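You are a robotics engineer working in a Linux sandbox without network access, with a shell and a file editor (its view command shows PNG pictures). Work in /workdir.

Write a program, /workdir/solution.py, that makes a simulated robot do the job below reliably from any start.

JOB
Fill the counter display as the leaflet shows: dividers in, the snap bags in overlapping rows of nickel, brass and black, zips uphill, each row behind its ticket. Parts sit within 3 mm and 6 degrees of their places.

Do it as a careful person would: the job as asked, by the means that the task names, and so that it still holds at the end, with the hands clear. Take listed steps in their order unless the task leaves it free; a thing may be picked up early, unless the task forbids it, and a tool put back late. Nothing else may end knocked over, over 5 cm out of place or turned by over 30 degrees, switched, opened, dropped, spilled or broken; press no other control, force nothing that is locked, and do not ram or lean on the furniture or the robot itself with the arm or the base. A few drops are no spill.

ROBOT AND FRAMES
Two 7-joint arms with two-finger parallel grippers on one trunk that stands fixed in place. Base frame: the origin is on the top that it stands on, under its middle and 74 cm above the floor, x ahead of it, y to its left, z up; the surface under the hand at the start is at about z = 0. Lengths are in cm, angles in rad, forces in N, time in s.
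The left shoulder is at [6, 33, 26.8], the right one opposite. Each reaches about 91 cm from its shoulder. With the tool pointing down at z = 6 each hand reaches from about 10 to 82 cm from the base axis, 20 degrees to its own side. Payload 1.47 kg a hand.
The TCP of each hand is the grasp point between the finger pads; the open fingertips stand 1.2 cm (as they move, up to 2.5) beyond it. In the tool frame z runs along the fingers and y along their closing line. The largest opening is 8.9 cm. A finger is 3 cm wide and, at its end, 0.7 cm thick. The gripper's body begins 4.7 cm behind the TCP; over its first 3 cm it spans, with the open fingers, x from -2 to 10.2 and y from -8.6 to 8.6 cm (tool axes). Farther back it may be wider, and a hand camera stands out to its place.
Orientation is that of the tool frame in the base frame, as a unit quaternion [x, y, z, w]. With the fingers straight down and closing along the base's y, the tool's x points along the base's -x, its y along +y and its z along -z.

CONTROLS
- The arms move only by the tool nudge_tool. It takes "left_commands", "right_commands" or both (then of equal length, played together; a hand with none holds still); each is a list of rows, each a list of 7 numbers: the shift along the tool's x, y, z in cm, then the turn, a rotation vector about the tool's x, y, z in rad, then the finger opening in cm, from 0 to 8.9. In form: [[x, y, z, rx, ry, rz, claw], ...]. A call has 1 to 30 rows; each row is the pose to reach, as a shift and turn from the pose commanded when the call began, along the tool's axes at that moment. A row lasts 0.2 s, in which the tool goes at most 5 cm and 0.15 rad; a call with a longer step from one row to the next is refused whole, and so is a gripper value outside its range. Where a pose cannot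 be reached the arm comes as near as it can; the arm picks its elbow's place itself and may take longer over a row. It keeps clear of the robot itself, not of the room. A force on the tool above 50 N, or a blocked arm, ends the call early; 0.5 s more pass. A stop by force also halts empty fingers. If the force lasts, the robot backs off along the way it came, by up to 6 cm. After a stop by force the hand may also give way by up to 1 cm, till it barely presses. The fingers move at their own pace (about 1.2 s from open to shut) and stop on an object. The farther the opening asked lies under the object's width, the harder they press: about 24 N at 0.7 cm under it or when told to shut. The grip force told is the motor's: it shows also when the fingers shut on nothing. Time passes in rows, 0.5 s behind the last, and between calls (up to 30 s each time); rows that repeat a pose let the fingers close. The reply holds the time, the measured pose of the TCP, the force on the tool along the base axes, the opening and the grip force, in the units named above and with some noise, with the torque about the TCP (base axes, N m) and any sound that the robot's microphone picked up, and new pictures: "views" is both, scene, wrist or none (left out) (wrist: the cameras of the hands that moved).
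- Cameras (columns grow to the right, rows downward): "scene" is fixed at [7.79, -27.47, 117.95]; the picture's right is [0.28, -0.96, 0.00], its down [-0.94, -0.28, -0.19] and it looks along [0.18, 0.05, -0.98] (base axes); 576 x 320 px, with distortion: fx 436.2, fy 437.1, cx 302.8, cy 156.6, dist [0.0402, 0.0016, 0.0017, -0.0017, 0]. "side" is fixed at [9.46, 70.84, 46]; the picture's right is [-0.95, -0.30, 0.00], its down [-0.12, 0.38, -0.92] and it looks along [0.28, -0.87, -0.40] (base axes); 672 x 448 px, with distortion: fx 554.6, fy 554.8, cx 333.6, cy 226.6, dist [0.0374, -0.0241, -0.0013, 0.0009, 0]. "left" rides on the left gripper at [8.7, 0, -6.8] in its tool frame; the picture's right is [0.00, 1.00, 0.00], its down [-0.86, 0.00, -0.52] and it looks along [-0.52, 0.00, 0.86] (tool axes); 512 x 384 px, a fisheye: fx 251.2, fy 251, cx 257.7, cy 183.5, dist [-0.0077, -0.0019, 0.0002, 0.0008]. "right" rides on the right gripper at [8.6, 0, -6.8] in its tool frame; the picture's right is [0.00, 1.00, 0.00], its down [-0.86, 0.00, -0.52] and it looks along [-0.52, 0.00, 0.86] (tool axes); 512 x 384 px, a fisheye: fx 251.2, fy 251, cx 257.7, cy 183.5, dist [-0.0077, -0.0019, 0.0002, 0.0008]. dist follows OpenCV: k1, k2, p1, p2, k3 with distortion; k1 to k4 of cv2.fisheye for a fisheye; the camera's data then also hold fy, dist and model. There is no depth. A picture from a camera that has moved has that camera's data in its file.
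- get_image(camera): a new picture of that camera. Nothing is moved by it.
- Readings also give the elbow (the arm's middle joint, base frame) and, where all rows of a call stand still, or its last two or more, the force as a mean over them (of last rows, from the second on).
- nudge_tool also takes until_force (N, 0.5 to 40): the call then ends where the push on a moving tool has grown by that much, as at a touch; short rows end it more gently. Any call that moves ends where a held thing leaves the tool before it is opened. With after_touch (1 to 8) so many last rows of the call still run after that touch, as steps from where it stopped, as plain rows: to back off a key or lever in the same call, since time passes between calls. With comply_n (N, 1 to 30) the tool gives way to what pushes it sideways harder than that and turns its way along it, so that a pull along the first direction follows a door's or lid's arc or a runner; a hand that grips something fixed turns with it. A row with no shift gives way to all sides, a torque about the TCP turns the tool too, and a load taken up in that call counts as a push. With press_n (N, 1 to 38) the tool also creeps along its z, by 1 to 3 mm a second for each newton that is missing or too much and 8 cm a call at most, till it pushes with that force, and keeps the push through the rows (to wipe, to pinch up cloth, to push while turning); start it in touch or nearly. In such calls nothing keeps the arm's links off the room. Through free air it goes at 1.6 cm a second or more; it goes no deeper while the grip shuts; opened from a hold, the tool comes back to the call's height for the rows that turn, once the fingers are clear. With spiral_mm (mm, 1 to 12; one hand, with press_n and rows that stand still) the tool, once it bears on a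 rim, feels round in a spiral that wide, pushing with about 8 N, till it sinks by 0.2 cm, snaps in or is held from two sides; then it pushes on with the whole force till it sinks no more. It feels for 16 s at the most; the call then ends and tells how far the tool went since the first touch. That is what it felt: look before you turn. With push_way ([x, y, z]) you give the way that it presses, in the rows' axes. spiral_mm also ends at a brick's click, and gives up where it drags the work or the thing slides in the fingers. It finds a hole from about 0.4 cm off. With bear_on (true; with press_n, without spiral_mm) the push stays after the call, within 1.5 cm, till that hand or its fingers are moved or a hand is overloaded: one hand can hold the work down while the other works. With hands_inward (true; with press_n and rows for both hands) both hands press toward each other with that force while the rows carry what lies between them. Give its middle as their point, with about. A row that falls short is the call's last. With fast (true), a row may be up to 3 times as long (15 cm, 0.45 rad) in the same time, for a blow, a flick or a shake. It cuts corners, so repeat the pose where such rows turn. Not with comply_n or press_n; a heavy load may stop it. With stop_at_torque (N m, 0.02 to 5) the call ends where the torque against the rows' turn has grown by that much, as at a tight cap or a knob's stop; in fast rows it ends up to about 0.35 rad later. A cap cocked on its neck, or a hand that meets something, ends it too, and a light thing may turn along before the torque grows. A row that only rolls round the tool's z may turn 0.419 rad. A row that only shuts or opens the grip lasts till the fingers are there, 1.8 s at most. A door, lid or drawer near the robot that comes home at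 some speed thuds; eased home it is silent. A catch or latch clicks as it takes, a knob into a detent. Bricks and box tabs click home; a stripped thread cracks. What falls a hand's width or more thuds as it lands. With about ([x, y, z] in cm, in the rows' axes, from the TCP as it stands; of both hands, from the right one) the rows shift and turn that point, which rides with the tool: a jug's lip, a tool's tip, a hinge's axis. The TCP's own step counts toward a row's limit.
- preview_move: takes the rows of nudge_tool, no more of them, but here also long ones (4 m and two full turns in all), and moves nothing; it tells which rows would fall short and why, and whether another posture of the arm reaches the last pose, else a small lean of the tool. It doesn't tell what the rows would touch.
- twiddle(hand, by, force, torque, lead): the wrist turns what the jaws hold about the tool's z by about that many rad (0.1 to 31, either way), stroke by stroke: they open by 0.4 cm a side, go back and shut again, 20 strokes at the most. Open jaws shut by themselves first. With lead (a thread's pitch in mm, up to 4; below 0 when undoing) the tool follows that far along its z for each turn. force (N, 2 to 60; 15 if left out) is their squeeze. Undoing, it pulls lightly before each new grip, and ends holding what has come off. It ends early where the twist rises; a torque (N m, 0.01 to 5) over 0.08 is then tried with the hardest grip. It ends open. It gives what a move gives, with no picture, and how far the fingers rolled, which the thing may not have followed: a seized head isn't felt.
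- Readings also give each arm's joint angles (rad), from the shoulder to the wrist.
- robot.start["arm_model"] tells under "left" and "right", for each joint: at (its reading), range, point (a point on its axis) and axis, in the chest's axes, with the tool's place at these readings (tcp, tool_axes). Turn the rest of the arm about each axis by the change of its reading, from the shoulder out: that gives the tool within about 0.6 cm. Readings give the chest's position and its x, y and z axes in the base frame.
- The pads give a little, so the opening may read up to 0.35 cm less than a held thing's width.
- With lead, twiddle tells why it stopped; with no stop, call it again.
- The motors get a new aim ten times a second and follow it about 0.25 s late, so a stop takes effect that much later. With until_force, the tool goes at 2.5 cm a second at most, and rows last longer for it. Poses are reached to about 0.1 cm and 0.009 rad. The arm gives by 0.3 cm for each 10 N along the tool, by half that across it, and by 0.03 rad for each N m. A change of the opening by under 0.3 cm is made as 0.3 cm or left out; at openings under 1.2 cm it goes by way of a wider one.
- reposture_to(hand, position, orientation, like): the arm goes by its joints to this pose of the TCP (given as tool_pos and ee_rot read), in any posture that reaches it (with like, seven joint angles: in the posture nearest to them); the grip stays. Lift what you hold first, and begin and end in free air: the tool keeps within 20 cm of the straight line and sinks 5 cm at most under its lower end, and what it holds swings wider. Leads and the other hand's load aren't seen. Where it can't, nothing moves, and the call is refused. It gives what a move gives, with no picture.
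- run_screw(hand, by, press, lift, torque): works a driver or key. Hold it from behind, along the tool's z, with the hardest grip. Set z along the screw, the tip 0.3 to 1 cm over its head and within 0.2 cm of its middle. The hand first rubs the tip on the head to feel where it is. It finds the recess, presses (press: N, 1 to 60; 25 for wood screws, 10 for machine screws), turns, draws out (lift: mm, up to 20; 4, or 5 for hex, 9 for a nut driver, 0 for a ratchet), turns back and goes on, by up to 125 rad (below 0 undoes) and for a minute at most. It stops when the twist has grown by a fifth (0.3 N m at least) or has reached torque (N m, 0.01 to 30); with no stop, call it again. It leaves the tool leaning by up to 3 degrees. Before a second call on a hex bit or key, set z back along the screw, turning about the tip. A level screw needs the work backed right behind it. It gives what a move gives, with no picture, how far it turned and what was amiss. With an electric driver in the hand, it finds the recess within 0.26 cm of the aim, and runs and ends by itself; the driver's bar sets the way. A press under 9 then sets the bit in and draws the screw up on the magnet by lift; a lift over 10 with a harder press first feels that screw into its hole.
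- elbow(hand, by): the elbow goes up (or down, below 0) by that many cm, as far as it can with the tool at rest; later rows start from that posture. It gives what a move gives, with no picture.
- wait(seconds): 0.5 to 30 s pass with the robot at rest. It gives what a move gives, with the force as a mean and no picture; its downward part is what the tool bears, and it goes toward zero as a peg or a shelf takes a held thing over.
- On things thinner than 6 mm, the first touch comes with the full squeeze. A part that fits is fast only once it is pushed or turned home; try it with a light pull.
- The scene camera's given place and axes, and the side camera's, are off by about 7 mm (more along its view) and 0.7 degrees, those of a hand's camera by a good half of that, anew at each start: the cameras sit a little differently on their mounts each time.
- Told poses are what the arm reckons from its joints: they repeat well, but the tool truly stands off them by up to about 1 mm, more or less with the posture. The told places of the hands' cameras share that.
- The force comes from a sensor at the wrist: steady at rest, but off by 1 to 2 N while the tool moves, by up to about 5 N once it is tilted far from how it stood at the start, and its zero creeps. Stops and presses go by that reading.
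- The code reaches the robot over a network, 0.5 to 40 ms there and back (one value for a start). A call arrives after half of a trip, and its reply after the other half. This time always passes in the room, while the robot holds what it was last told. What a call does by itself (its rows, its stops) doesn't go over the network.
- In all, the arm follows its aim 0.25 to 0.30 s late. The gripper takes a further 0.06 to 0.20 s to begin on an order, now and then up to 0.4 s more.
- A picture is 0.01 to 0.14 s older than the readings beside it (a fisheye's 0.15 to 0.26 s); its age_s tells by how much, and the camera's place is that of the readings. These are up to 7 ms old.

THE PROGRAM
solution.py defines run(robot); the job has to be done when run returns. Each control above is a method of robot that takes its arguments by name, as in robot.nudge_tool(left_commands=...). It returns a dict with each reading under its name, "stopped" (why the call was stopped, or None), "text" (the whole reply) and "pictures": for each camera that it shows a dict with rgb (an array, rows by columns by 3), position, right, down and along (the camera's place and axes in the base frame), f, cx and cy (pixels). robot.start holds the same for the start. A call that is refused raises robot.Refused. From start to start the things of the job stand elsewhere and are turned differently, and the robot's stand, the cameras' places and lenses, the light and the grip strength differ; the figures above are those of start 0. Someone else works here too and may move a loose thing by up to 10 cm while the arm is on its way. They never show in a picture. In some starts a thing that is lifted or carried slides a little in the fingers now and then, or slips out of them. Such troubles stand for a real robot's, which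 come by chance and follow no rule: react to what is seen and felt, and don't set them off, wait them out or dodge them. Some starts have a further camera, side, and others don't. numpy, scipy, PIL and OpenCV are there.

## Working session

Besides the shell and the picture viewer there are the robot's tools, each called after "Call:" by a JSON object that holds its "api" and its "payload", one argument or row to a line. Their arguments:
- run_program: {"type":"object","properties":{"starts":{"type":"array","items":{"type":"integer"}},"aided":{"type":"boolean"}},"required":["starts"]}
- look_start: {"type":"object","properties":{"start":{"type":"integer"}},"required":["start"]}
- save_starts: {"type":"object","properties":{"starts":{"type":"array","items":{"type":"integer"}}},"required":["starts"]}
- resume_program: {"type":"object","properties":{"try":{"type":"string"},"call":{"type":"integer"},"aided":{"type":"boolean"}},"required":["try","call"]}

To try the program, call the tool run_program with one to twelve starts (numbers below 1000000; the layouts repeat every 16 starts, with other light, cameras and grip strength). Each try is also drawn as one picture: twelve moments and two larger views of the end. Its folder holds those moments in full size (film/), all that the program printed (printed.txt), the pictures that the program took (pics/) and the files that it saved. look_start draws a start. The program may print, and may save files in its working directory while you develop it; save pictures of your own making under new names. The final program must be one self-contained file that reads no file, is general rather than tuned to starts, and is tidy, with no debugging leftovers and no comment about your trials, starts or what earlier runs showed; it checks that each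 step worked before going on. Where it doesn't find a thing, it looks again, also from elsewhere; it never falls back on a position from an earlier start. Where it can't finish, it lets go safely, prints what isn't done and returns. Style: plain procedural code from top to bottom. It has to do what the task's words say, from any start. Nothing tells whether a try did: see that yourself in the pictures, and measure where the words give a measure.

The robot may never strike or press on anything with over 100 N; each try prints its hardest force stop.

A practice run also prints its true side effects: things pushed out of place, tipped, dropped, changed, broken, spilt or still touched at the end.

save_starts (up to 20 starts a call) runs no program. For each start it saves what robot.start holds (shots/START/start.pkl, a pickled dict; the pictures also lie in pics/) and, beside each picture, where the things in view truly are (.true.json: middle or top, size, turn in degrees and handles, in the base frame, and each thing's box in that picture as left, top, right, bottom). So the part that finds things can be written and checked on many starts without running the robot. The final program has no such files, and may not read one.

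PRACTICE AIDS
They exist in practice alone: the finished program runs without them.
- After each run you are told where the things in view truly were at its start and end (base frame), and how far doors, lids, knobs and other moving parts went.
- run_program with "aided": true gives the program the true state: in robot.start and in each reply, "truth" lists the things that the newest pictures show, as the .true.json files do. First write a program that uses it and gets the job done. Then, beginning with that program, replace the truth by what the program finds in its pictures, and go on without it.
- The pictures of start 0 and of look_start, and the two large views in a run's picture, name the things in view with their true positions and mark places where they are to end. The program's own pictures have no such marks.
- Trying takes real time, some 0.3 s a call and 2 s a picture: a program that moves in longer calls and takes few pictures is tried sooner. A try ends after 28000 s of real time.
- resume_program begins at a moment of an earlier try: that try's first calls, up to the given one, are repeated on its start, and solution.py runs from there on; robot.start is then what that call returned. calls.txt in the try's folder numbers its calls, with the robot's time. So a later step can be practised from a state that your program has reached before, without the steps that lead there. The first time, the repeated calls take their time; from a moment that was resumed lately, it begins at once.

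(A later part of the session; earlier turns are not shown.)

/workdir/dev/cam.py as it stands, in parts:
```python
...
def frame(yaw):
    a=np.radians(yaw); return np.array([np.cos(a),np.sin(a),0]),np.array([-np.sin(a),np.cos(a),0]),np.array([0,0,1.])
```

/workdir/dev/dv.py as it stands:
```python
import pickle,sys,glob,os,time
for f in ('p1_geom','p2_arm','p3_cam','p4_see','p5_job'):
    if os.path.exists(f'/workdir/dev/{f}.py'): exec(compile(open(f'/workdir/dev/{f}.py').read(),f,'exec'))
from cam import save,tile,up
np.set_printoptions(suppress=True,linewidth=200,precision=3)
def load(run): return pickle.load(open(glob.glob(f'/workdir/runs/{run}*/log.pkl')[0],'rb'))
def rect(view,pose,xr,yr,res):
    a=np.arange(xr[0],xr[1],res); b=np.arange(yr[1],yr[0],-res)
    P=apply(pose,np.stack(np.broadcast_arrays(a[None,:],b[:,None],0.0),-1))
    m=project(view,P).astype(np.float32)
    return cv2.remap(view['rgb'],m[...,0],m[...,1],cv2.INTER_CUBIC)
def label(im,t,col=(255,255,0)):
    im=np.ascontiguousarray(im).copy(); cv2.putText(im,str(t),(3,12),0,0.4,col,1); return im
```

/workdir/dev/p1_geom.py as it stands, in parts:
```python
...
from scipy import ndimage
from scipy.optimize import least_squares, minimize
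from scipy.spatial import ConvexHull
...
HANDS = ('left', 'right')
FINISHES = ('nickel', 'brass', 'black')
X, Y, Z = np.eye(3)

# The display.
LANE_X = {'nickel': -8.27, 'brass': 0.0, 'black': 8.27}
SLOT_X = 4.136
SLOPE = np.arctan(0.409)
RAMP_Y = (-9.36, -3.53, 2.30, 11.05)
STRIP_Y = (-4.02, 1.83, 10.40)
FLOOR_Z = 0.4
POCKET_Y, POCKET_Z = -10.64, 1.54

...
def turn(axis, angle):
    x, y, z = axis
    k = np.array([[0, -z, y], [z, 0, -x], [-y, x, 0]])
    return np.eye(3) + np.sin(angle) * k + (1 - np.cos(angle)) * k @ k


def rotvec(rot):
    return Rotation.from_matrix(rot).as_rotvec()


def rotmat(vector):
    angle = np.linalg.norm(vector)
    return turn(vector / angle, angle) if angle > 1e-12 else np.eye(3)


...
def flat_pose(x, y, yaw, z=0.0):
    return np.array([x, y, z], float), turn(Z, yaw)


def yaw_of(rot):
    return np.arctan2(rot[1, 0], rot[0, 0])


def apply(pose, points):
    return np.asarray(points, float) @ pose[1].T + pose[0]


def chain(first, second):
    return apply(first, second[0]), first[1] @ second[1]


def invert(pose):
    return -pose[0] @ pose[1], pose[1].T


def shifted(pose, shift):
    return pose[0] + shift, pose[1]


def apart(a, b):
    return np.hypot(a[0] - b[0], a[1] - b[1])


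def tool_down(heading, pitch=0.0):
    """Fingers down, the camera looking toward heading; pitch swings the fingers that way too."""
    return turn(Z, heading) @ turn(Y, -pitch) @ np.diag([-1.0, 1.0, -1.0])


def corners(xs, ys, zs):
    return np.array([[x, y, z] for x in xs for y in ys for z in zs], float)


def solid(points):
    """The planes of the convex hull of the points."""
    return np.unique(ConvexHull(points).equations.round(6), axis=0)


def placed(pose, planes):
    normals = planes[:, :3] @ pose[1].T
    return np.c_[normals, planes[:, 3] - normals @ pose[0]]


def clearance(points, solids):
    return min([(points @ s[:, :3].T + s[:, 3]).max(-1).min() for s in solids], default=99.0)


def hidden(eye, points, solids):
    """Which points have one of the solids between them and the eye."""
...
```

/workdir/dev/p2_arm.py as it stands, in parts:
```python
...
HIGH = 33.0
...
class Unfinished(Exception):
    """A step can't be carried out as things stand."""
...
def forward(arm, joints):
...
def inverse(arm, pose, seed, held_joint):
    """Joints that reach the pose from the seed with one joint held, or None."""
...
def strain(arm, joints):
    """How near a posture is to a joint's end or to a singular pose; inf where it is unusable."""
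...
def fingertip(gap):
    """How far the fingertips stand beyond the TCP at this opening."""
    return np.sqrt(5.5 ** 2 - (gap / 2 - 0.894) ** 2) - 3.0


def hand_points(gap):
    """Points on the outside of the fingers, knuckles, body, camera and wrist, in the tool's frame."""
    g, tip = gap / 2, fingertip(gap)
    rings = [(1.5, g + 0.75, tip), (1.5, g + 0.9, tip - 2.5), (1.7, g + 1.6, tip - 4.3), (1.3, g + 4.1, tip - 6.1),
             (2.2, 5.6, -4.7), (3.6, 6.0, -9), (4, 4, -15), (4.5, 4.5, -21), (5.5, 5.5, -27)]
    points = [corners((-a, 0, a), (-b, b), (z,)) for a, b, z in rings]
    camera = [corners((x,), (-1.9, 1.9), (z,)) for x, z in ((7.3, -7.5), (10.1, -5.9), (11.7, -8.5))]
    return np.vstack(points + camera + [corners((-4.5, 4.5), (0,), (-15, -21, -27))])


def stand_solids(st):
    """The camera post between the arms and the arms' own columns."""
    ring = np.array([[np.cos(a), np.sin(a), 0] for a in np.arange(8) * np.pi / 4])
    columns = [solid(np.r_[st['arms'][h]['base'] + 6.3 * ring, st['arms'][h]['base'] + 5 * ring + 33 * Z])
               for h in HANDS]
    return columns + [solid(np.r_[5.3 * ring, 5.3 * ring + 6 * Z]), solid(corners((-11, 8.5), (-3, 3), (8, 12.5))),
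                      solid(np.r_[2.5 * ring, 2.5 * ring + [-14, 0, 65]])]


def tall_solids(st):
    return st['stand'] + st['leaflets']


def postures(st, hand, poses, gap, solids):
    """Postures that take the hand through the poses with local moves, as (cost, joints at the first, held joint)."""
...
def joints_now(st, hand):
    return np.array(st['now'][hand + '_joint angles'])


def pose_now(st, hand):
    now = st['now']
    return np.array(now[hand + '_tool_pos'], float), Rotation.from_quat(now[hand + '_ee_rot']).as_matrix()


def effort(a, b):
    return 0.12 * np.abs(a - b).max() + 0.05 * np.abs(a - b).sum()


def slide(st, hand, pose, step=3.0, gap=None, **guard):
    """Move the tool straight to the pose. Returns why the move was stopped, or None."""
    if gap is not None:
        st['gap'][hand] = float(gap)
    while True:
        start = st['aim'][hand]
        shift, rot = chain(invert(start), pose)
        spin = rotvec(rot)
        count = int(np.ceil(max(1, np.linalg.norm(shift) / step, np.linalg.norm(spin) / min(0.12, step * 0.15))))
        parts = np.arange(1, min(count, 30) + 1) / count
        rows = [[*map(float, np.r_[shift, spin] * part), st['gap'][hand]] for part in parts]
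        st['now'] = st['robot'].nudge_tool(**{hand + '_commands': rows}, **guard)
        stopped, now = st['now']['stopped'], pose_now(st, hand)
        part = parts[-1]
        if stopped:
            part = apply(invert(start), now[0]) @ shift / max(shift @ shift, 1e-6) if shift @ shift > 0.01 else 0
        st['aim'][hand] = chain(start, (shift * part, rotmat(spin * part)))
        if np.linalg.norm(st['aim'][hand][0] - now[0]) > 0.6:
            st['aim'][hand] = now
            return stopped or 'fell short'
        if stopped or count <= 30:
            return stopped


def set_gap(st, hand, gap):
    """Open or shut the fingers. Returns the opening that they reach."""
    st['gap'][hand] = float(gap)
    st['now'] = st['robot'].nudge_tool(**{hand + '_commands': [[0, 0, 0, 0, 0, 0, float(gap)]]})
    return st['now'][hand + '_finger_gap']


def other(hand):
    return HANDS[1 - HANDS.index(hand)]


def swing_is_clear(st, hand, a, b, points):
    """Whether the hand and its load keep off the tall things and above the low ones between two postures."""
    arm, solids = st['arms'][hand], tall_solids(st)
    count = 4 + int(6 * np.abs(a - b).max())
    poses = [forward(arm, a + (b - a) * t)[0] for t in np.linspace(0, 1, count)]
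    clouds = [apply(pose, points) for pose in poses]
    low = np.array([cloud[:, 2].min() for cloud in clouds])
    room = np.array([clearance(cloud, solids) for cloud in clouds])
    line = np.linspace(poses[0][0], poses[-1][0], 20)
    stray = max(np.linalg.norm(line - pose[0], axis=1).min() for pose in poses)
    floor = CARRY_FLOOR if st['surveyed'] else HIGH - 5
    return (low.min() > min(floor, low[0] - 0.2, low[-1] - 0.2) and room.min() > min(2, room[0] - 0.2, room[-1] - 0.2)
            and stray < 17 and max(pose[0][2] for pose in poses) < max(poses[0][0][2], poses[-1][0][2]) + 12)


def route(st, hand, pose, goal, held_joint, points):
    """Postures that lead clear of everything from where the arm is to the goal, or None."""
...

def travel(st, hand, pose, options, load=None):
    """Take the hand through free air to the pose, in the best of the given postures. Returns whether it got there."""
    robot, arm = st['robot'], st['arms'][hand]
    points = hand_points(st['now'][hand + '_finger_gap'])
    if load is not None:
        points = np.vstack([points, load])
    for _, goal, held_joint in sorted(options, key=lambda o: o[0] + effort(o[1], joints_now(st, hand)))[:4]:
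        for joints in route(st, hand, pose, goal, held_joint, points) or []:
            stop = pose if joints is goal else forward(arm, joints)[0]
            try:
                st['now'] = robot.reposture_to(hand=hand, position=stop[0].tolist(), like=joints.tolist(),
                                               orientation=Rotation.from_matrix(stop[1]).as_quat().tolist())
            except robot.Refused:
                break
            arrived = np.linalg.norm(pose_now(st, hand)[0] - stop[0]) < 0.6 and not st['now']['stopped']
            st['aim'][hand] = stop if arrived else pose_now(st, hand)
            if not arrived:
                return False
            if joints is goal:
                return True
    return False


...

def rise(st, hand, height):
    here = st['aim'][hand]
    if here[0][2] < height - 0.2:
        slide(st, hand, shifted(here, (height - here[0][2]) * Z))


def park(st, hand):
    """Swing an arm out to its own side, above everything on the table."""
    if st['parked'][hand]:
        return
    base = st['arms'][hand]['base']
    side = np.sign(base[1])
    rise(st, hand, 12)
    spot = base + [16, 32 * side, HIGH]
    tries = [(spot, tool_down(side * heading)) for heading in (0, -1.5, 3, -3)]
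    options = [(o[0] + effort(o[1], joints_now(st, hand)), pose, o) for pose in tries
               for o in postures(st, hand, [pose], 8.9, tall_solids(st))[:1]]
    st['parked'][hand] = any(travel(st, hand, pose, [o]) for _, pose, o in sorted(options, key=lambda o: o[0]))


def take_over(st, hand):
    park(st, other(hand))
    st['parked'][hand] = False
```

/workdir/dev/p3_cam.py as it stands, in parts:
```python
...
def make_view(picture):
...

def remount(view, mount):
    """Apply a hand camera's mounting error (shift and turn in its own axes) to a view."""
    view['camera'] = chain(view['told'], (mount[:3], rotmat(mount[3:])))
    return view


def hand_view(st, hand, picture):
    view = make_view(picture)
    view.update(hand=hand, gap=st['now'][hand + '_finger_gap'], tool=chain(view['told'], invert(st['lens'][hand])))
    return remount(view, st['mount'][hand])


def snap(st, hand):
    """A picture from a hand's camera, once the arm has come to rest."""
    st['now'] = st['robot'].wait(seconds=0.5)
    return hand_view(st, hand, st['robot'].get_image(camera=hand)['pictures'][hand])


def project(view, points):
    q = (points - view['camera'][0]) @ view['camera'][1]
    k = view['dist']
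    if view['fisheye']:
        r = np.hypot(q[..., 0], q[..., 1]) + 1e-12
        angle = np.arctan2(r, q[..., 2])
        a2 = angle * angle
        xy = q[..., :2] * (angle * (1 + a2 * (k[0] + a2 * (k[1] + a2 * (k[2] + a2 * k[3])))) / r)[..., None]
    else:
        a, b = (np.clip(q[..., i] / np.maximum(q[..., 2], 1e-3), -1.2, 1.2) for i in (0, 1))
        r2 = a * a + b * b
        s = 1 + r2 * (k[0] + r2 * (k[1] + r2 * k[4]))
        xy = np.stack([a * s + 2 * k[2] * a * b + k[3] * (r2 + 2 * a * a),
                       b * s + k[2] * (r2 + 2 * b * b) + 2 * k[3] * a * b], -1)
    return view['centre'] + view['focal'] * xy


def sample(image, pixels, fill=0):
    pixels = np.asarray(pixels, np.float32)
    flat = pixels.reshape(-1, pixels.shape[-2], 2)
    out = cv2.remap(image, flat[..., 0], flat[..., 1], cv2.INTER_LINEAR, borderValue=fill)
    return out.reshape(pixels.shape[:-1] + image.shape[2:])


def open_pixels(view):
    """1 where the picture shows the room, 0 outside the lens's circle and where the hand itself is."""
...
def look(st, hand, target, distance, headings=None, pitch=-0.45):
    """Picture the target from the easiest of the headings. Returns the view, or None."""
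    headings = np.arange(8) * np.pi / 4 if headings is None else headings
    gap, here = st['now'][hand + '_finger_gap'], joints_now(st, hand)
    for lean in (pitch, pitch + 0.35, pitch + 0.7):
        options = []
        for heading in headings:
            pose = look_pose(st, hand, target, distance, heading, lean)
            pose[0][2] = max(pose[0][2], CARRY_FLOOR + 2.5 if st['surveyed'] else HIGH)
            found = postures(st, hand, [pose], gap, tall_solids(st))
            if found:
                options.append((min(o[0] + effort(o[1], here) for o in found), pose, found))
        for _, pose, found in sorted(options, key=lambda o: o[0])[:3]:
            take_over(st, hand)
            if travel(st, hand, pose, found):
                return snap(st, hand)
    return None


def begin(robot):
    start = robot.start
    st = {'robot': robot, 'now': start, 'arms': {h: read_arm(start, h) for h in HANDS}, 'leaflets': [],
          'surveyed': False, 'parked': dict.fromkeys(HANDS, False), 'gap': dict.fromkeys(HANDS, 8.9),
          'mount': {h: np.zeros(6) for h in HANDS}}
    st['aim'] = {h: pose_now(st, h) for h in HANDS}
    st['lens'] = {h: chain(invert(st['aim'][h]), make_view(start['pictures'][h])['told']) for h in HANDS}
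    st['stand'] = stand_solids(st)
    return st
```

View /workdir/v/m.png

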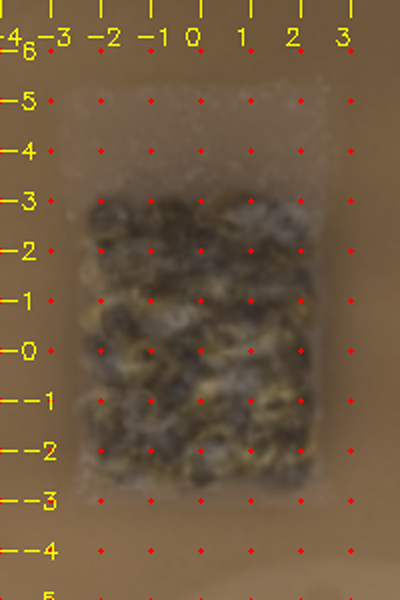

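```bash
cd /workdir/dev
python3 - <<'EOF'
import re
s=open('p1_geom.py').read()
s=s.replace("from scipy.optimize import least_squares, minimize","from scipy.optimize import least_squares")
s=s.replace("LANE_X = {'nickel': -8.27, 'brass': 0.0, 'black': 8.27}","LANE_X = {'nickel': -8.25, 'brass': 0.0, 'black': 8.25}")
s=s.replace("POCKET_Y, POCKET_Z = -10.64, 1.54","POCKET_Y, POCKET_Z = -10.61, 1.56")
s=s.replace("""X, Y, Z = np.eye(3)
""","""X, Y, Z = np.eye(3)
TABLE = np.zeros(3), np.eye(3)
""")
s=s.replace('''def apart(a, b):''','''def turned(pose, angle):
    return pose[0], pose[1] @ turn(Z, angle)


def apart(a, b):''')
open('p1_geom.py','w').write(s)
s=open('p2_arm.py').read()
a=s.index("def hand_points"); b=s.index("def tall_solids")
s=s[:a]+'''def hand_points(gap):
    """Points on the outside of the fingers, knuckles, body, camera and wrist, in the tool's frame."""
    g, tip = gap / 2, fingertip(gap)
    rings = [(1.5, g + 0.75, tip), (1.5, g + 0.9, tip - 2.5), (1.7, g + 1.6, tip - 4.3), (1.3, g + 4.1, tip - 6.1),
             (2.2, 5.6, -4.7), (3.0, 5.8, -9), (3.2, 3.2, -15), (3.5, 3.5, -21), (4.5, 4.5, -27)]
    points = [corners((-a, 0, a), (-b, b), (z,)) for a, b, z in rings]
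    camera = [corners((x,), (-1.9, 1.9), (z,)) for x, z in ((7.3, -7.5), (10.2, -5.9), (10.2, -9))]
    wrist = [corners((-4.5, 4.5), (0,), (-15, -21, -27)), corners((0,), (-4.5, 4.5), (-15, -21))]
    return np.vstack(points + camera + wrist)


def stand_solids(st):
    """The arms' own columns, with the distance that the robot keeps from them, and the camera post."""
    ring = np.array([[np.cos(a), np.sin(a), 0] for a in np.arange(16) * np.pi / 8])
    columns = [solid(st['arms'][h]['base'] + np.r_[7.9 * ring - Z, 7.9 * ring + 33 * Z]) for h in HANDS]
    return columns + [solid(np.r_[6 * ring - Z, 6 * ring + 6 * Z]), solid(corners((-11, 9.5), (-4, 4), (7, 13.5))),
                      solid(np.r_[3.5 * ring, 3.5 * ring + [-14, 0, 65]])]


'''+s[b:]
a=s.index("def slide("); b=s.index("def set_gap")
s=s[:a]+'''def rows_to(st, hand, pose, step):
    """The first call's rows on the straight way to the pose, and whether they get there."""
    shift, rot = chain(invert(st['aim'][hand]), pose)
    move = np.r_[shift, rotvec(rot)]
    count = int(np.ceil(max(1, np.linalg.norm(shift) / step, np.linalg.norm(move[3:]) / min(0.12, step * 0.15))))
    return [[*map(float, move * k / count), st['gap'][hand]] for k in range(1, min(count, 30) + 1)], count <= 30


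def slide(st, hand, pose, step=3.0, **guard):
    """Move the tool straight to the pose. Returns why the move was stopped, or None."""
    while True:
        rows, last = rows_to(st, hand, pose, step)
        st['now'] = st['robot'].nudge_tool(**{hand + '_commands': rows}, **guard)
        aim = chain(st['aim'][hand], (np.array(rows[-1][:3]), rotmat(np.array(rows[-1][3:6]))))
        if st['now']['stopped'] or np.linalg.norm(aim[0] - pose_now(st, hand)[0]) > 0.6:
            st['aim'][hand] = pose_now(st, hand)
            return st['now']['stopped'] or 'fell short'
        st['aim'][hand] = aim
        if last:
            return None


def can_slide(st, hand, pose):
    rows = rows_to(st, hand, pose, 99)[0]
    return 'fall short' not in st['robot'].preview_move(**{hand + '_commands': rows})['text']


'''+s[b:]
a=s.index("def travel("); b=s.index("def rise(")
s=s[:a]+'''def swing(st, hand, pose, goal, held_joint, points):
    """Go by the joints to the pose in the goal's posture. Returns whether the hand got there."""
    robot, arm = st['robot'], st['arms'][hand]
    for joints in route(st, hand, pose, goal, held_joint, points) or []:
        stop = pose if joints is goal else forward(arm, joints)[0]
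        try:
            st['now'] = robot.reposture_to(hand=hand, position=stop[0].tolist(), like=joints.tolist(),
                                           orientation=Rotation.from_matrix(stop[1]).as_quat().tolist())
        except robot.Refused:
            return False
        arrived = np.linalg.norm(pose_now(st, hand)[0] - stop[0]) < 0.6 and not st['now']['stopped']
        st['aim'][hand] = stop if arrived else pose_now(st, hand)
        if not arrived or joints is goal:
            return arrived
    return False


def stand_off(st, pose, points):
    """The pose moved away from the nearer column, till the hand has room to swing there."""
    base = min((st['arms'][h]['base'] for h in HANDS), key=lambda b: apart(b, pose[0]))
    away = (pose[0] - base) * [1, 1, 0] / apart(pose[0], base)
    for distance in range(0, 16, 2):
        if clearance(apply(shifted(pose, distance * away), points), st['stand'][:2]) > 5:
            break
    return shifted(pose, distance * away) if distance else pose


def travel(st, hand, pose, options, load=()):
    """Take the hand through free air to the pose, in the best of the given postures. Returns whether it got there."""
    arm = st['arms'][hand]
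    points = np.vstack([hand_points(st['now'][hand + '_finger_gap']), *load])
    take_over(st, hand)
    for _, goal, held_joint in sorted(options, key=lambda o: o[0] + effort(o[1], joints_now(st, hand)))[:4]:
        if np.abs(goal - joints_now(st, hand)).max() > 0.6:
            out = stand_off(st, st['aim'][hand], points)
            if out is not st['aim'][hand]:
                slide(st, hand, out)
        if swing(st, hand, pose, goal, held_joint, points):
            return True
        stage = stand_off(st, pose, points)
        joints = inverse(arm, stage, goal, held_joint)
        if (stage is not pose and strain(arm, joints) < np.inf and swing(st, hand, stage, joints, held_joint, points)
                and can_slide(st, hand, pose) and not slide(st, hand, pose)):
            return True
    return False


def go(st, hand, pose, load=()):
    return travel(st, hand, pose, postures(st, hand, [pose], st['now'][hand + '_finger_gap'], tall_solids(st)), load)


'''+s[b:]
a=s.index("def park(")
s=s[:a]+'''def park(st, hand):
    """Swing an arm out to its own side, above everything on the table."""
    base = st['arms'][hand]['base']
    side = np.sign(base[1])
    rise(st, hand, 12)
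    spot = base + [16, 32 * side, HIGH]
    tries = [(spot, tool_down(side * heading)) for heading in (0, -1.5, 3, -3)]
    options = [(o[0] + effort(o[1], joints_now(st, hand)), pose, o) for pose in tries
               for o in postures(st, hand, [pose], 8.9, tall_solids(st))[:1]]
    return any(travel(st, hand, pose, [o]) for _, pose, o in sorted(options, key=lambda o: o[0]))


def take_over(st, hand):
    """Only one arm works at a time; the other is parked."""
    if st['working'] != hand:
        st['working'] = other(hand)
        if not park(st, other(hand)):
            raise Unfinished(f"the {other(hand)} arm can't get out of the way")
        st['working'] = hand
'''
s=s.replace("room.min() > min(2, room[0] - 0.2, room[-1] - 0.2)","room.min() > min(1.5, room[0] - 0.2, room[-1] - 0.2)")
open('p2_arm.py','w').write(s)

s=open('p3_cam.py').read()
a=s.index("def remount"); b=s.index("def project")
s=s[:a]+'''def remount(view, mount):
    """Apply a hand camera's mounting error (shift and turn in its own axes) to a view."""
    view['camera'] = chain(view['told'], (mount[:3], rotmat(mount[3:])))
    return view


def snap(st, hand):
    """A picture from a hand's camera, once the arm has come to rest."""
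    st['now'] = st['robot'].wait(seconds=0.5)
    view = make_view(st['robot'].get_image(camera=hand)['pictures'][hand])
    view.update(hand=hand, gap=st['now'][hand + '_finger_gap'], tool=st['aim'][hand],
                told=chain(st['aim'][hand], st['lens'][hand]))
    return remount(view, st['mount'][hand])


'''+s[b:]
s=s.replace("""            take_over(st, hand)
            if travel""","""            if travel""")
s=s.replace("'surveyed': False, 'parked': dict.fromkeys(HANDS, False),","'surveyed': False, 'working': None,")
a=s.index("def begin(")
s=s[:a].rstrip()+"\n\n\n"
open('p3_cam.py','w').write(s)
EOF
cat > p4_see.py <<'EOF'
# ---------------------------------------------------------------- finding things in pictures

# Layers of a picture: three measures, then colour classes that run from 0 to 1. ANY stands for all three measures.
LIGHT, HAZE, TINT, BLUE, YELLOW, GREY, WOOD, WHITE, ANY = range(9)


def ramp(values, low, high):
    return np.clip((values - low) / (high - low), 0, 1)


def layers(view):
    """The picture's colours, judged against the table's wood so that light and colour cast drop out."""
    if 'layers' not in view:
        rgb = cv2.GaussianBlur(view['rgb'].astype(np.float32), (0, 0), 0.6)
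        tint = np.log((rgb[..., 2] + 6) / (rgb[..., 0] + 6))
        lit = (open_pixels(view) > 0) & (rgb.sum(2) > 120) & (rgb.max(2) < 250)
        counts, bins = np.histogram(tint[lit], 70, (-1.0, -0.3))
        likely = ndimage.gaussian_filter1d(counts + 1.0, 3) * np.exp(-((bins[1:] + 0.6) / 0.2) ** 2)
        tint -= bins[np.argmax(likely)]
        table = rgb[lit & (np.abs(tint) < 0.06)]
        wood = np.median(table, axis=0) if len(table) > 200 else np.array([155.0, 124.0, 84.0])
        haze = rgb[..., 2] / wood[2] - rgb[..., 0] / wood[0]
        grey = ramp(tint, 0.15, 0.35) * ramp(tint, 0.85, 0.7)
        view['layers'] = np.array([0.7 * np.sqrt(rgb.sum(2) / wood.sum()), 0.5 * haze, 0.4 * tint,
                                   ramp(tint, 0.8, 0.95), ramp(haze, -0.02, -0.12) * ramp(tint, -0.05, -0.25), grey,
                                   ramp(np.abs(tint), 0.3, 0.17), ramp(haze, 0.1, 0.5) * grey], np.float32)
    return view['layers']


def values_at(view, layer, points):
    """A layer's values at points of the room; nan where the picture doesn't show them."""
    pixels = project(view, points)
    return np.where(sample(open_pixels(view), pixels) > 0.99, sample(layers(view)[layer], pixels), np.nan)


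def pattern(*groups):
    """A template from groups of (points, layer, weight of the whole group)."""
    return (np.vstack([g[0] for g in groups]), np.concatenate([[g[1]] * len(g[0]) for g in groups]),
            np.concatenate([[g[2] / len(g[0])] * len(g[0]) for g in groups]))


def outline(half_x, half_y, z, step):
    xs, ys = (np.linspace(-h, h, int(2 * h / step) + 2) for h in (half_x, half_y))
    return np.r_[corners(xs, (-half_y, half_y), (z,)), corners((-half_x, half_x), ys[1:-1], (z,))]


def search(views, template, frame, reach, cell, yaws, blockers=(), count=1, spacing=3.0):
    """The best places and turns of a template in a frame's plane, within reach of its origin, as (score, pose)."""
    points, kinds, weights = template
    pad = int(np.hypot(points[:, 0], points[:, 1]).max() / cell) + 2
    xs, ys = (cell * np.arange(-int(r / cell) - pad, int(r / cell) + pad + 1) for r in np.broadcast_to(reach, 2))
    coarse = apply(frame, np.stack(np.broadcast_arrays(xs[::4, None], ys[None, ::4], 2.0), -1))
    clear = [cv2.resize((~hidden(v['camera'][0], coarse, blockers)).astype(np.float32), (len(ys), len(xs)))
             for v in views]
    maps = {}
    for z in np.unique(points[:, 2]):
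        grid = apply(frame, np.stack(np.broadcast_arrays(xs[:, None], ys[None, :], z), -1))
        totals, shares = dict.fromkeys(kinds[points[:, 2] == z], 0.0), 0.003
        for view, free in zip(views, clear):
            pixels = project(view, grid).astype(np.float32)
            nearness = (30 / np.linalg.norm(grid - view['camera'][0], axis=-1)) ** 3
            share = (sample(open_pixels(view), pixels) * free * nearness).astype(np.float32)
            shares = shares + share
            for kind in totals:
                totals[kind] = totals[kind] + share * sample(layers(view)[kind], pixels)
        maps.update({(z, kind): total / shares for kind, total in totals.items()})
    rows, cols = len(xs) - 2 * pad, len(ys) - 2 * pad
    best, best_yaw = np.full((rows, cols), -9.0, np.float32), np.zeros((rows, cols))
    for yaw in yaws:
        score = np.zeros((rows, cols), np.float32)
        steps = (points @ turn(Z, yaw).T / cell).round().astype(int) + pad
        for (i, j, _), z, kind, weight in zip(steps, points[:, 2], kinds, weights):
            score += np.float32(weight) * maps[z, kind][i:i + rows, j:j + cols]
        best_yaw[score > best] = yaw
        best = np.maximum(best, score)
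    found = []
    for _ in range(count):
        i, j = np.unravel_index(np.argmax(best), best.shape)
        found.append((float(best[i, j]), chain(frame, flat_pose(xs[pad + i], ys[pad + j], best_yaw[i, j]))))
        best[np.hypot(np.arange(rows)[:, None] - i, np.arange(cols) - j) * cell < spacing] = -9
    return found


def degrees(low, high, step):
    return np.radians(np.arange(low, high + step / 2, step))


def edge(a, b, across, layer, pieces, band=0.0, seen_from=(0, 0, 0)):
    """A straight edge that is brighter toward across or, with band, a dark (below 0: bright) stripe that half wide."""
    ends = np.linspace(a, b, pieces + 1)
    return np.array([[*ends[i], *ends[i + 1], *across, *seen_from, layer, band] for i in range(pieces)], float)


def measure(view, pose, edges, reach, blockers):
    """Where a picture shows the edges: their middles, the pixels found, the pixel normals and the contrasts."""
    middle, eye = (edges[:, :3] + edges[:, 3:6]) / 2, view['camera'][0]
    facing = (((apply(invert(pose), eye) - middle) * edges[:, 9:12]).sum(1) > 1.3) | ~edges[:, 9:12].any(1)
    points = apply(pose, np.linspace(edges[:, :3], edges[:, 3:6], 7, axis=1))
    line = project(view, points)
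    seen = (sample(open_pixels(view), line) > 0.99) & ~hidden(eye, points, blockers)
    along = line[:, -1] - line[:, 0]
    length = np.linalg.norm(along, axis=1)
    normal = along[:, ::-1] * [-1, 1] / (length[:, None] + 1e-9)
    scale = ((project(view, apply(pose, middle + 0.1 * edges[:, 6:9])) - line[:, 3]) * normal).sum(1) / 0.1
    use = facing & seen[:, 1:-1].all(1) & (length > 0.8) & (np.abs(scale) > 2.5)
    if not use.any():
        return np.zeros((0, 3)), np.zeros((0, 2)), np.zeros((0, 2)), np.zeros(0)
    line, normal = line[use], (normal * np.sign(scale)[:, None])[use]
    layer, band, index = edges[use, 12].astype(int), edges[use, 13], np.arange(use.sum())
    half, steps = np.maximum(np.abs(scale[use] * band), 0.9), np.arange(-reach, reach + 0.01, 0.25)
    image = np.dstack(layers(view)[:3])

    def rise_at(offset, sign):
        ends = []
        for side in (1, -1):
            spots = line[:, :, None] + (steps + offset[:, None] + side)[:, None, :, None] * normal[:, None, None]
            spots = spots.astype(np.float32).reshape(len(index), -1, 2)
            values = cv2.remap(image, spots[..., 0], spots[..., 1], cv2.INTER_CUBIC, borderMode=cv2.BORDER_REPLICATE)
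            ends.append(values.reshape(len(index), 7, len(steps), 3).mean(1))
        change = ends[0] - ends[1]
        return np.where(layer[:, None] == ANY, np.linalg.norm(change, axis=2),
                        sign[:, None] * change[index, :, np.minimum(layer, 2)])

    stripe = (rise_at(half, np.sign(band)) + rise_at(-half, -np.sign(band))) / 2
    response = np.where(band[:, None] == 0, rise_at(0 * half, np.ones(len(index))), stripe)
    top = np.argmax(response, 1)
    k = np.clip(top, 1, len(steps) - 2)
    before, peak, after = (response[index, k + d] for d in (-1, 0, 1))
    offset = steps[k] + 0.25 * np.clip((before - after) / (2 * (before - 2 * peak + after) - 1e-9), -1, 1)
    return middle[use], line[:, 3] + offset[:, None] * normal, normal, np.where(top == k, peak, 0)


def fit(view, first, edges, reaches, slack, blockers=(), own=()):
    """Fit a thing's edges to a picture; slack is how far each of its six coordinates is likely to be off.

    Returns the pose, the share of the edges in sight that agree with it, and their number."""
    values, slack, pose = np.zeros(6), np.array(slack, float), first

    def misses(values):
        pose = chain(first, (values[:3], rotmat(values[3:])))
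        return pose, ((project(view, apply(pose, middle)) - pixel) * normal).sum(1)

    def cost(values):
        miss = misses(values)[1][strong] / width
        return np.r_[np.sign(miss) * np.sqrt(np.log1p(miss ** 2)) * max(width / 0.3, 1), values / slack]

    for reach in reaches:
        middle, pixel, normal, contrast = measure(view, pose, edges, reach, [*blockers, *(placed(pose, s) for s in own)])
        strong, width = contrast > 0.025, reach / 5
        if strong.sum() < 3:
            return pose, 0.0, 0
        values = least_squares(cost, values, x_scale=slack, max_nfev=10).x
        pose, miss = misses(values)
    agree = strong & (np.abs(miss) < 1)
    return pose, agree.mean(), int(agree.sum())


# ---------------------------------------------------------------- the display and the leaflets

def ramp_z(tier, y):
    return FLOOR_Z + (y - RAMP_Y[tier]) * np.tan(SLOPE)


def display_edges():
    rows = []
    for side in (-1, 1):
        x = side * SLOT_X
        for tier, (near, far, pieces) in enumerate([(-7, -3.9, 3), (-1.2, 1.9, 3), (4.6, 10.2, 5)]):
            rows.append(edge([x, near, ramp_z(tier, near)], [x, far, ramp_z(tier, far)], X, LIGHT, pieces, 0.205))
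        rows.append(edge([side * 12.56, -9, 3.32], [side * 12.56, 8, 3.32], -side * X, HAZE, 10, 0, -side * X))
    for x in LANE_X.values():
        for tier, y in enumerate(STRIP_Y):
            z = ramp_z(tier, y)
            rows.append(edge([x - 3.3, y, z], [x + 3.3, y, z], [0, -0.93, -0.37], LIGHT, 4))
        mouth = np.array([x, POCKET_Y, POCKET_Z])
        rows.append(edge(mouth - 2.6 * X, mouth + 2.6 * X, Y, LIGHT, 4, 0.24))
        rows += [edge(mouth + [3.11 * side, -0.12, 0], mouth + [3.11 * side, 0.12, 0], side * X, LIGHT, 1)
                 for side in (-1, 1)]
    rows.append(edge([-12, 11.38, 4.51], [12, 11.38, 4.51], -Y, HAZE, 12, 0, -Y))
    rows.append(edge([-12, -11.35, 0], [12, -11.35, 0], Z, HAZE, 12, 0, -Y))
    return np.vstack(rows)


def display_solids():
    boxes = [((-12.45, 12.45), (-11.3, 11.3), (0, 0.35)), ((-12.45, 12.45), (11.1, 11.3), (0, 4.45)),
             ((-12.45, 12.45), (-9.5, -9.3), (0, 3.25)), ((-12.45, -12.25), (-9.5, 11.3), (0, 3.25)),
             ((12.25, 12.45), (-9.5, 11.3), (0, 3.25))]
    ramps = [[[x, y, z] for x in (-12.2, 12.2) for y in RAMP_Y[k:k + 2] for z in (0, ramp_z(k, y) - 0.05)]
             for k in range(3)]
    return [solid(corners(*box)) for box in boxes] + [solid(np.array(points)) for points in ramps]


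DISPLAY_EDGES, DISPLAY_SOLIDS = display_edges(), display_solids()
DISPLAY_PATTERN = pattern((outline(11.7, 10.4, 3.0, 2.0), BLUE, 1), (outline(13.6, 12.4, 3.0, 2.0), BLUE, -1))
LEAFLET = solid(np.array([[x, y, z] for x in (-22.5, 22.5) for y, z in ((-10.7, 0), (4.5, 27.5), (10, 0))]))
LEAFLET_PATTERN = pattern(
    (corners(np.linspace(-20, 20, 15), (-8.8,), (0.5,)), WOOD, -0.4),
    (np.array([[x, -9.4 + 0.553 * z, z] for x in (-20, -10, 0, 10, 20) for z in (4, 9, 16, 24)]), WOOD, -0.6),
    (corners(np.linspace(-20, 20, 15), (-10.8,), (0.5,)), WOOD, 0.6),
    (np.array([[x, -9.4 + 0.553 * z, z] for x in (-22.2, 22.2) for z in (0.5, 4, 9)]), WOOD, 0.4))
FLAT = (1, 1, 0.1, 0.003, 0.003, 0.1)
FREE = (1, 1, 0.5, 0.02, 0.02, 0.1)


def fit_display(st, view, guess, reaches, slack=FLAT, blockers=()):
    """The display's pose and how well it agrees with the picture."""
    contents = [placed(spot, part['solid']) for part, spot in st['done']]
    pose, share, count = fit(view, guess, DISPLAY_EDGES, reaches, slack, [*st['stand'], *blockers],
                             DISPLAY_SOLIDS + contents)
    return pose, share if count >= 14 else 0.0


def spot_display(st, view, centre, blockers=()):
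    """Search a picture for the display, turned any way. Returns its pose, or None."""
    score, rough = search([view], DISPLAY_PATTERN, flat_pose(*centre[:2], 0), 16, 0.3, degrees(0, 178, 2))[0]
    if score < 0.3:
        return None
    reach = np.clip(250 / np.linalg.norm(view['camera'][0] - rough[0]), 6, 12)
    fits = [fit_display(st, view, turned(rough, k * np.pi / 2), (reach, reach, 4, 2), FREE, blockers) for k in range(4)]
    pose, share = max(fits, key=lambda f: f[1])
    return pose if share > 0.65 else None


def level(pose):
    return flat_pose(*pose[0][:2], yaw_of(pose[1]))


def calibrate(st, hand, sightings):
    """Work out a hand camera's mounting error from the display's poses in several pictures."""
    seen = [(view['told'], chain(invert(view['camera']), pose)) for view, pose in sightings]

    def misses(values):
        mount, display = (values[:3], rotmat(values[3:6])), invert(flat_pose(*values[6:]))
        gaps = [chain(display, chain(chain(told, mount), local)) for told, local in seen]
        return np.concatenate([values[:3] / 0.25, values[3:6] / 0.006, values[9:] / 0.05]
                              + [np.r_[shift / 0.06, rotvec(rot) / 0.003] for shift, rot in gaps])

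    last = sightings[-1][1]
    values = least_squares(misses, np.r_[np.zeros(6), last[0][:2], yaw_of(last[1]), 0], loss='soft_l1', f_scale=3).x
    st['mount'][hand], st['display'] = values[:6], flat_pose(*values[6:9])


# ---------------------------------------------------------------- the parts

COLOUR = {'nickel': GREY, 'brass': YELLOW, 'black': GREY}
PILE_INSIDE = np.r_[outline(1.9, 2.5, 1.0, 0.8), outline(0.9, 1.3, 1.0, 1.2)]
PILE_AROUND = outline(2.9, 3.5, 1.0, 0.8)
PILE_RIM = {colour: pattern(*[(outline(2.3 + d, 2.93 + d, 0.9, 0.3), colour, -0.5 * np.sign(d))
                              for d in (-0.3, -0.12, 0.12, 0.3)]) for colour in (GREY, YELLOW)}
FLAP_INSIDE = np.r_[corners(np.linspace(-2, 2, 11), (4.8,), (0.9,)), corners((-2.2, 2.2), np.r_[3.5:4.8:5j], (0.9,))]
FLAP_AROUND = np.r_[corners(np.linspace(-2, 2, 11), (5.6,), (0.9,)), corners((-2.95, 2.95), np.r_[3.5:4.8:5j], (0.9,))]
DIVIDER_TOP = np.r_[corners(np.r_[-9.6:-2.6:8j, 2.6:9.6:8j], (0,), (3.2,)), corners(np.r_[-1.2:1.2:4j], (0,), (5.0,))]
TICKET_FACE = corners(np.linspace(-2.6, 2.6, 7), (0,), (2.4, 3.1, 3.8))
TICKET_AROUND = np.r_[corners(np.linspace(-2.6, 2.6, 5), (-1.2, 1.2), (3.1,)), corners((-3.7, 3.7), (0,), (2.4, 3.1, 3.8))]


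def plate_edges(tops, half, layer, sign):
    """The top edge of an upright plate, from its stretches as (from, to, height), and that edge's two ends."""
    rows = [edge([a, 0, z], [b, 0, z], Y, layer, round((b - a) / 1.1), sign * half) for a, b, z in tops]
    end, z = tops[-1][1] + 0.3, tops[-1][2]
    rows += [edge([side * end, -0.5 * half, z], [side * end, 0.5 * half, z], sign * side * X, layer, 1)
             for side in (-1, 1)]
    return np.vstack(rows)


def divider():
    tops = [(-9.7, -2.6, 3.2), (-1.3, 1.3, 5.0), (2.6, 9.7, 3.2)]
    return {'name': 'divider', 'kind': 'divider', 'finish': None, 'open': 2.0, 'top': 5.0,
            'pattern': pattern((DIVIDER_TOP, WHITE, 1.15), (np.r_[DIVIDER_TOP + 0.9 * Y, DIVIDER_TOP - 0.9 * Y], WHITE, -1.2),
                               (corners((-11.2, -10.6, 10.6, 11.2), (0,), (3.2,)), WHITE, -0.3)),
            'edges': plate_edges(tops, 0.15, LIGHT, -1), 'held edges': plate_edges(tops, 0.15, LIGHT, -1),
            'points': corners(np.linspace(-10, 10, 7), (0,), (0.4, 3.2)),
            'solid': solid(np.r_[corners((-10, 10), (-0.35, 0.35), (0.4, 3.3)), corners((-1.7, 1.7), (-0.35, 0.35), (5.1,))])}


def ticket(finish):
    tops, colour = [(-2.7, 2.7, 4.0)], COLOUR[finish]
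    return {'name': finish + ' ticket', 'kind': 'ticket', 'finish': finish, 'open': 2.0, 'top': 4.0,
            'pattern': pattern((TICKET_FACE, colour, 1), (TICKET_AROUND, colour, -1.2)),
            'edges': plate_edges(tops, 0.1, TINT if finish == 'black' else HAZE, 1 if finish == 'brass' else -1),
            'held edges': plate_edges(tops, 0.1, ANY, 1), 'points': corners((-3, 0, 3), (0,), (0.4, 4.0)),
            'solid': solid(corners((-3.3, 3.3), (-0.4, 0.4), (0.4, 4.1)))}


def bag(finish):
    colour = COLOUR[finish]
    return {'name': finish + ' bag', 'kind': 'bag', 'finish': finish, 'open': 6.8, 'top': 1.8,
            'pattern': pattern((PILE_INSIDE, colour, 1), (PILE_AROUND, colour, -1)),
            'points': corners((-2.6, 2.6), (-3.3, 1, 5.5), (0, 1.8)),
            'solid': solid(corners((-2.6, 2.6), (-3.3, 3.6), (-0.1, 1.8)))}


def shine(views, pose, inside, around):
    """How bright the brighter spots of a part are against what lies around it."""
    ratios = []
    for view in views:
        part, rest = (values_at(view, LIGHT, apply(pose, points)) for points in (inside, around))
        if np.isfinite(part).mean() > 0.6 and np.isfinite(rest).mean() > 0.3:
            ratios.append((np.nanpercentile(part, 70) / np.nanmedian(rest)) ** 2)
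    return np.median(ratios) if ratios else np.nan


def wrong_finish(part, views, pose):
    """Nickel and black share a tint; they differ in brightness."""
    if part['finish'] not in ('nickel', 'black'):
        return False
    if part['kind'] == 'bag':
        bright = shine(views, pose, PILE_INSIDE, outline(3.1, 3.7, 1.0, 0.8)) / 0.68
    else:
        bright = shine(views, pose, TICKET_FACE, TICKET_AROUND) / 0.72
    return bright < 1 if part['finish'] == 'nickel' else bright > 1


def flap(view, pose):
    """How clearly the clear film of a zip flap stands out beyond the pile's +y end."""
    steps = values_at(view, HAZE, apply(pose, FLAP_INSIDE)) - values_at(view, HAZE, apply(pose, FLAP_AROUND))
    return np.nanmedian(steps) if np.isfinite(steps).sum() > 7 else np.nan


def fit_pile(view, part, rough, reach, swing_degrees):
    """A pile's exact pose near a rough one, as (score, pose)."""
    yaws = degrees(-swing_degrees, swing_degrees, 1.0)
    return search([view], PILE_RIM[COLOUR[part['finish']]], rough, reach, 0.05, yaws)[0]


EOF
cat > t8.py <<'EOF'
from t4 import *
for run in('007_start24','007_start19'):
    L=load(run); S=[e['view'] for e in L if e['tag']=='survey']
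    for e in L:
        if e['tag'] in('bagtop','bagpre'):
            b=e['bag']; v=e['view']; P0=chain(flat_pose(*b['centre'][:2],np.radians(b['yaw'])),(np.array([0,-1.15,0]),np.eye(3)))
            part=bag(b['name'].split()[0]); t0=time.time()
            s,r=search([v],part['pattern'],flat_pose(*P0[0][:2],0),3,0.25,degrees(0,170,10))[0]
            s2,P=fit_pile(v,part,r,0.6,12)
            if P[1][:,0]@P0[1][:,0]<0: P=turned(P,np.pi)
            d=chain(invert(P0),P)
            print(e['tag'],'%-10s'%part['name'],'%.2f %.2f'%(s,s2),d[0][:2],'%.1f'%np.degrees(yaw_of(d[1])),'flap %.3f %.3f'%(flap(v,P),flap(v,turned(P,np.pi))),'shine %.2f %.2f'%(shine([v],P,PILE_INSIDE,outline(3.1,3.7,1,0.8)),shine(S,P,PILE_INSIDE,outline(3.1,3.7,1,0.8))),'%.2fs'%(time.time()-t0))
EOF
python3 t8.py
```

```text
bagtop nickel bag 0.92 0.72 [0.379 0.136] 1.0 flap 0.079 0.005 shine 1.05 1.05 0.16s
bagpre nickel bag 0.97 0.78 [ 0.357 -0.113] 2.0 flap 0.052 0.002 shine 1.07 1.05 0.06s
bagtop nickel bag 0.98 0.77 [0.359 0.166] 1.0 flap 0.055 -0.001 shine 1.10 1.17 0.06s
bagpre nickel bag 0.95 0.75 [ 0.295 -0.024] 1.0 flap 0.055 -0.008 shine 0.93 1.08 0.07s
bagtop nickel bag 0.94 0.65 [-0.422  0.247] -0.0 flap 0.020 -0.002 shine 0.89 1.08 0.07s
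bagpre nickel bag 0.97 0.76 [-0.288  0.312] 1.0 flap 0.038 -0.006 shine 0.79 1.06 0.06s
bagtop brass bag  0.58 0.32 [0.21  0.185] -5.0 flap 0.101 -0.002 shine 1.02 1.13 0.06s
bagtop brass bag  0.78 0.50 [0.266 0.277] 1.0 flap 0.055 0.001 shine 1.02 1.00 0.06s
bagpre brass bag  0.70 0.40 [0.264 0.381] 6.0 flap 0.022 0.010 shine 0.92 0.99 0.06s
bagtop brass bag  0.71 0.51 [-0.249  0.446] 1.0 flap 0.103 -0.002 shine 1.01 1.10 0.06s
bagtop black bag  0.93 0.65 [0.312 0.118] -0.0 flap 0.080 -0.003 shine 0.47 0.76 0.06s
bagpre black bag  0.96 0.72 [ 0.239 -0.019] -0.0 flap 0.065 -0.008 shine 0.48 0.67 0.07s
bagtop black bag  0.88 0.62 [0.352 0.164] 1.0 flap 0.052 0.009 shine 0.46 0.52 0.07s
bagpre black bag  0.90 0.66 [ 0.291 -0.022] 1.0 flap 0.074 0.018 shine 0.50 0.54 0.07s
bagtop black bag  0.91 0.71 [-0.287  0.248] -0.0 flap 0.066 0.003 shine 0.56 0.77 0.07s
bagpre black bag  0.90 0.71 [-0.241  0.338] 1.0 flap 0.062 0.004 shine 0.55 0.72 0.07s
bagtop nickel bag 0.97 0.76 [-0.048  0.444] -1.0 flap 0.057 0.000 shine 1.07 1.17 0.13s
bagpre nickel bag 0.98 0.72 [-0.089  0.393] 1.0 flap 0.063 0.006 shine 0.94 1.19 0.06s
bagtop nickel bag 0.95 0.79 [-0.101  0.479] -0.0 flap 0.059 -0.002 shine 1.23 1.15 0.06s
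bagpre nickel bag 0.98 0.79 [-0.091  0.433] -2.0 flap 0.040 0.005 shine 0.90 1.13 0.06s
bagtop brass bag  0.82 0.59 [-0.249  0.535] -0.0 flap 0.067 -0.004 shine 0.77 1.00 0.06s
bagpre brass bag  0.80 0.58 [-0.24   0.594] 1.0 flap 0.062 0.008 shine 0.79 1.02 0.06s
bagtop brass bag  0.87 0.61 [-0.154  0.558] 1.0 flap 0.057 0.002 shine 0.89 0.99 0.06s
bagpre brass bag  0.87 0.57 [-0.251  0.613] 1.0 flap 0.036 0.001 shine 0.94 1.01 0.05s
bagtop black bag  0.94 0.74 [-0.181  0.438] -2.0 flap 0.064 0.002 shine 0.43 0.75 0.06s
bagpre black bag  0.95 0.74 [-0.19   0.421] -0.0 flap 0.051 0.005 shine 0.40 0.81 0.06s
bagtop black bag  0.95 0.69 [-0.139  0.395] -0.0 flap 0.073 0.009 shine 0.46 0.53 0.06s
bagpre black bag  0.97 0.68 [-0.148  0.145] -5.0 flap 0.059 -0.010 shine 0.45 0.56 0.06s
```

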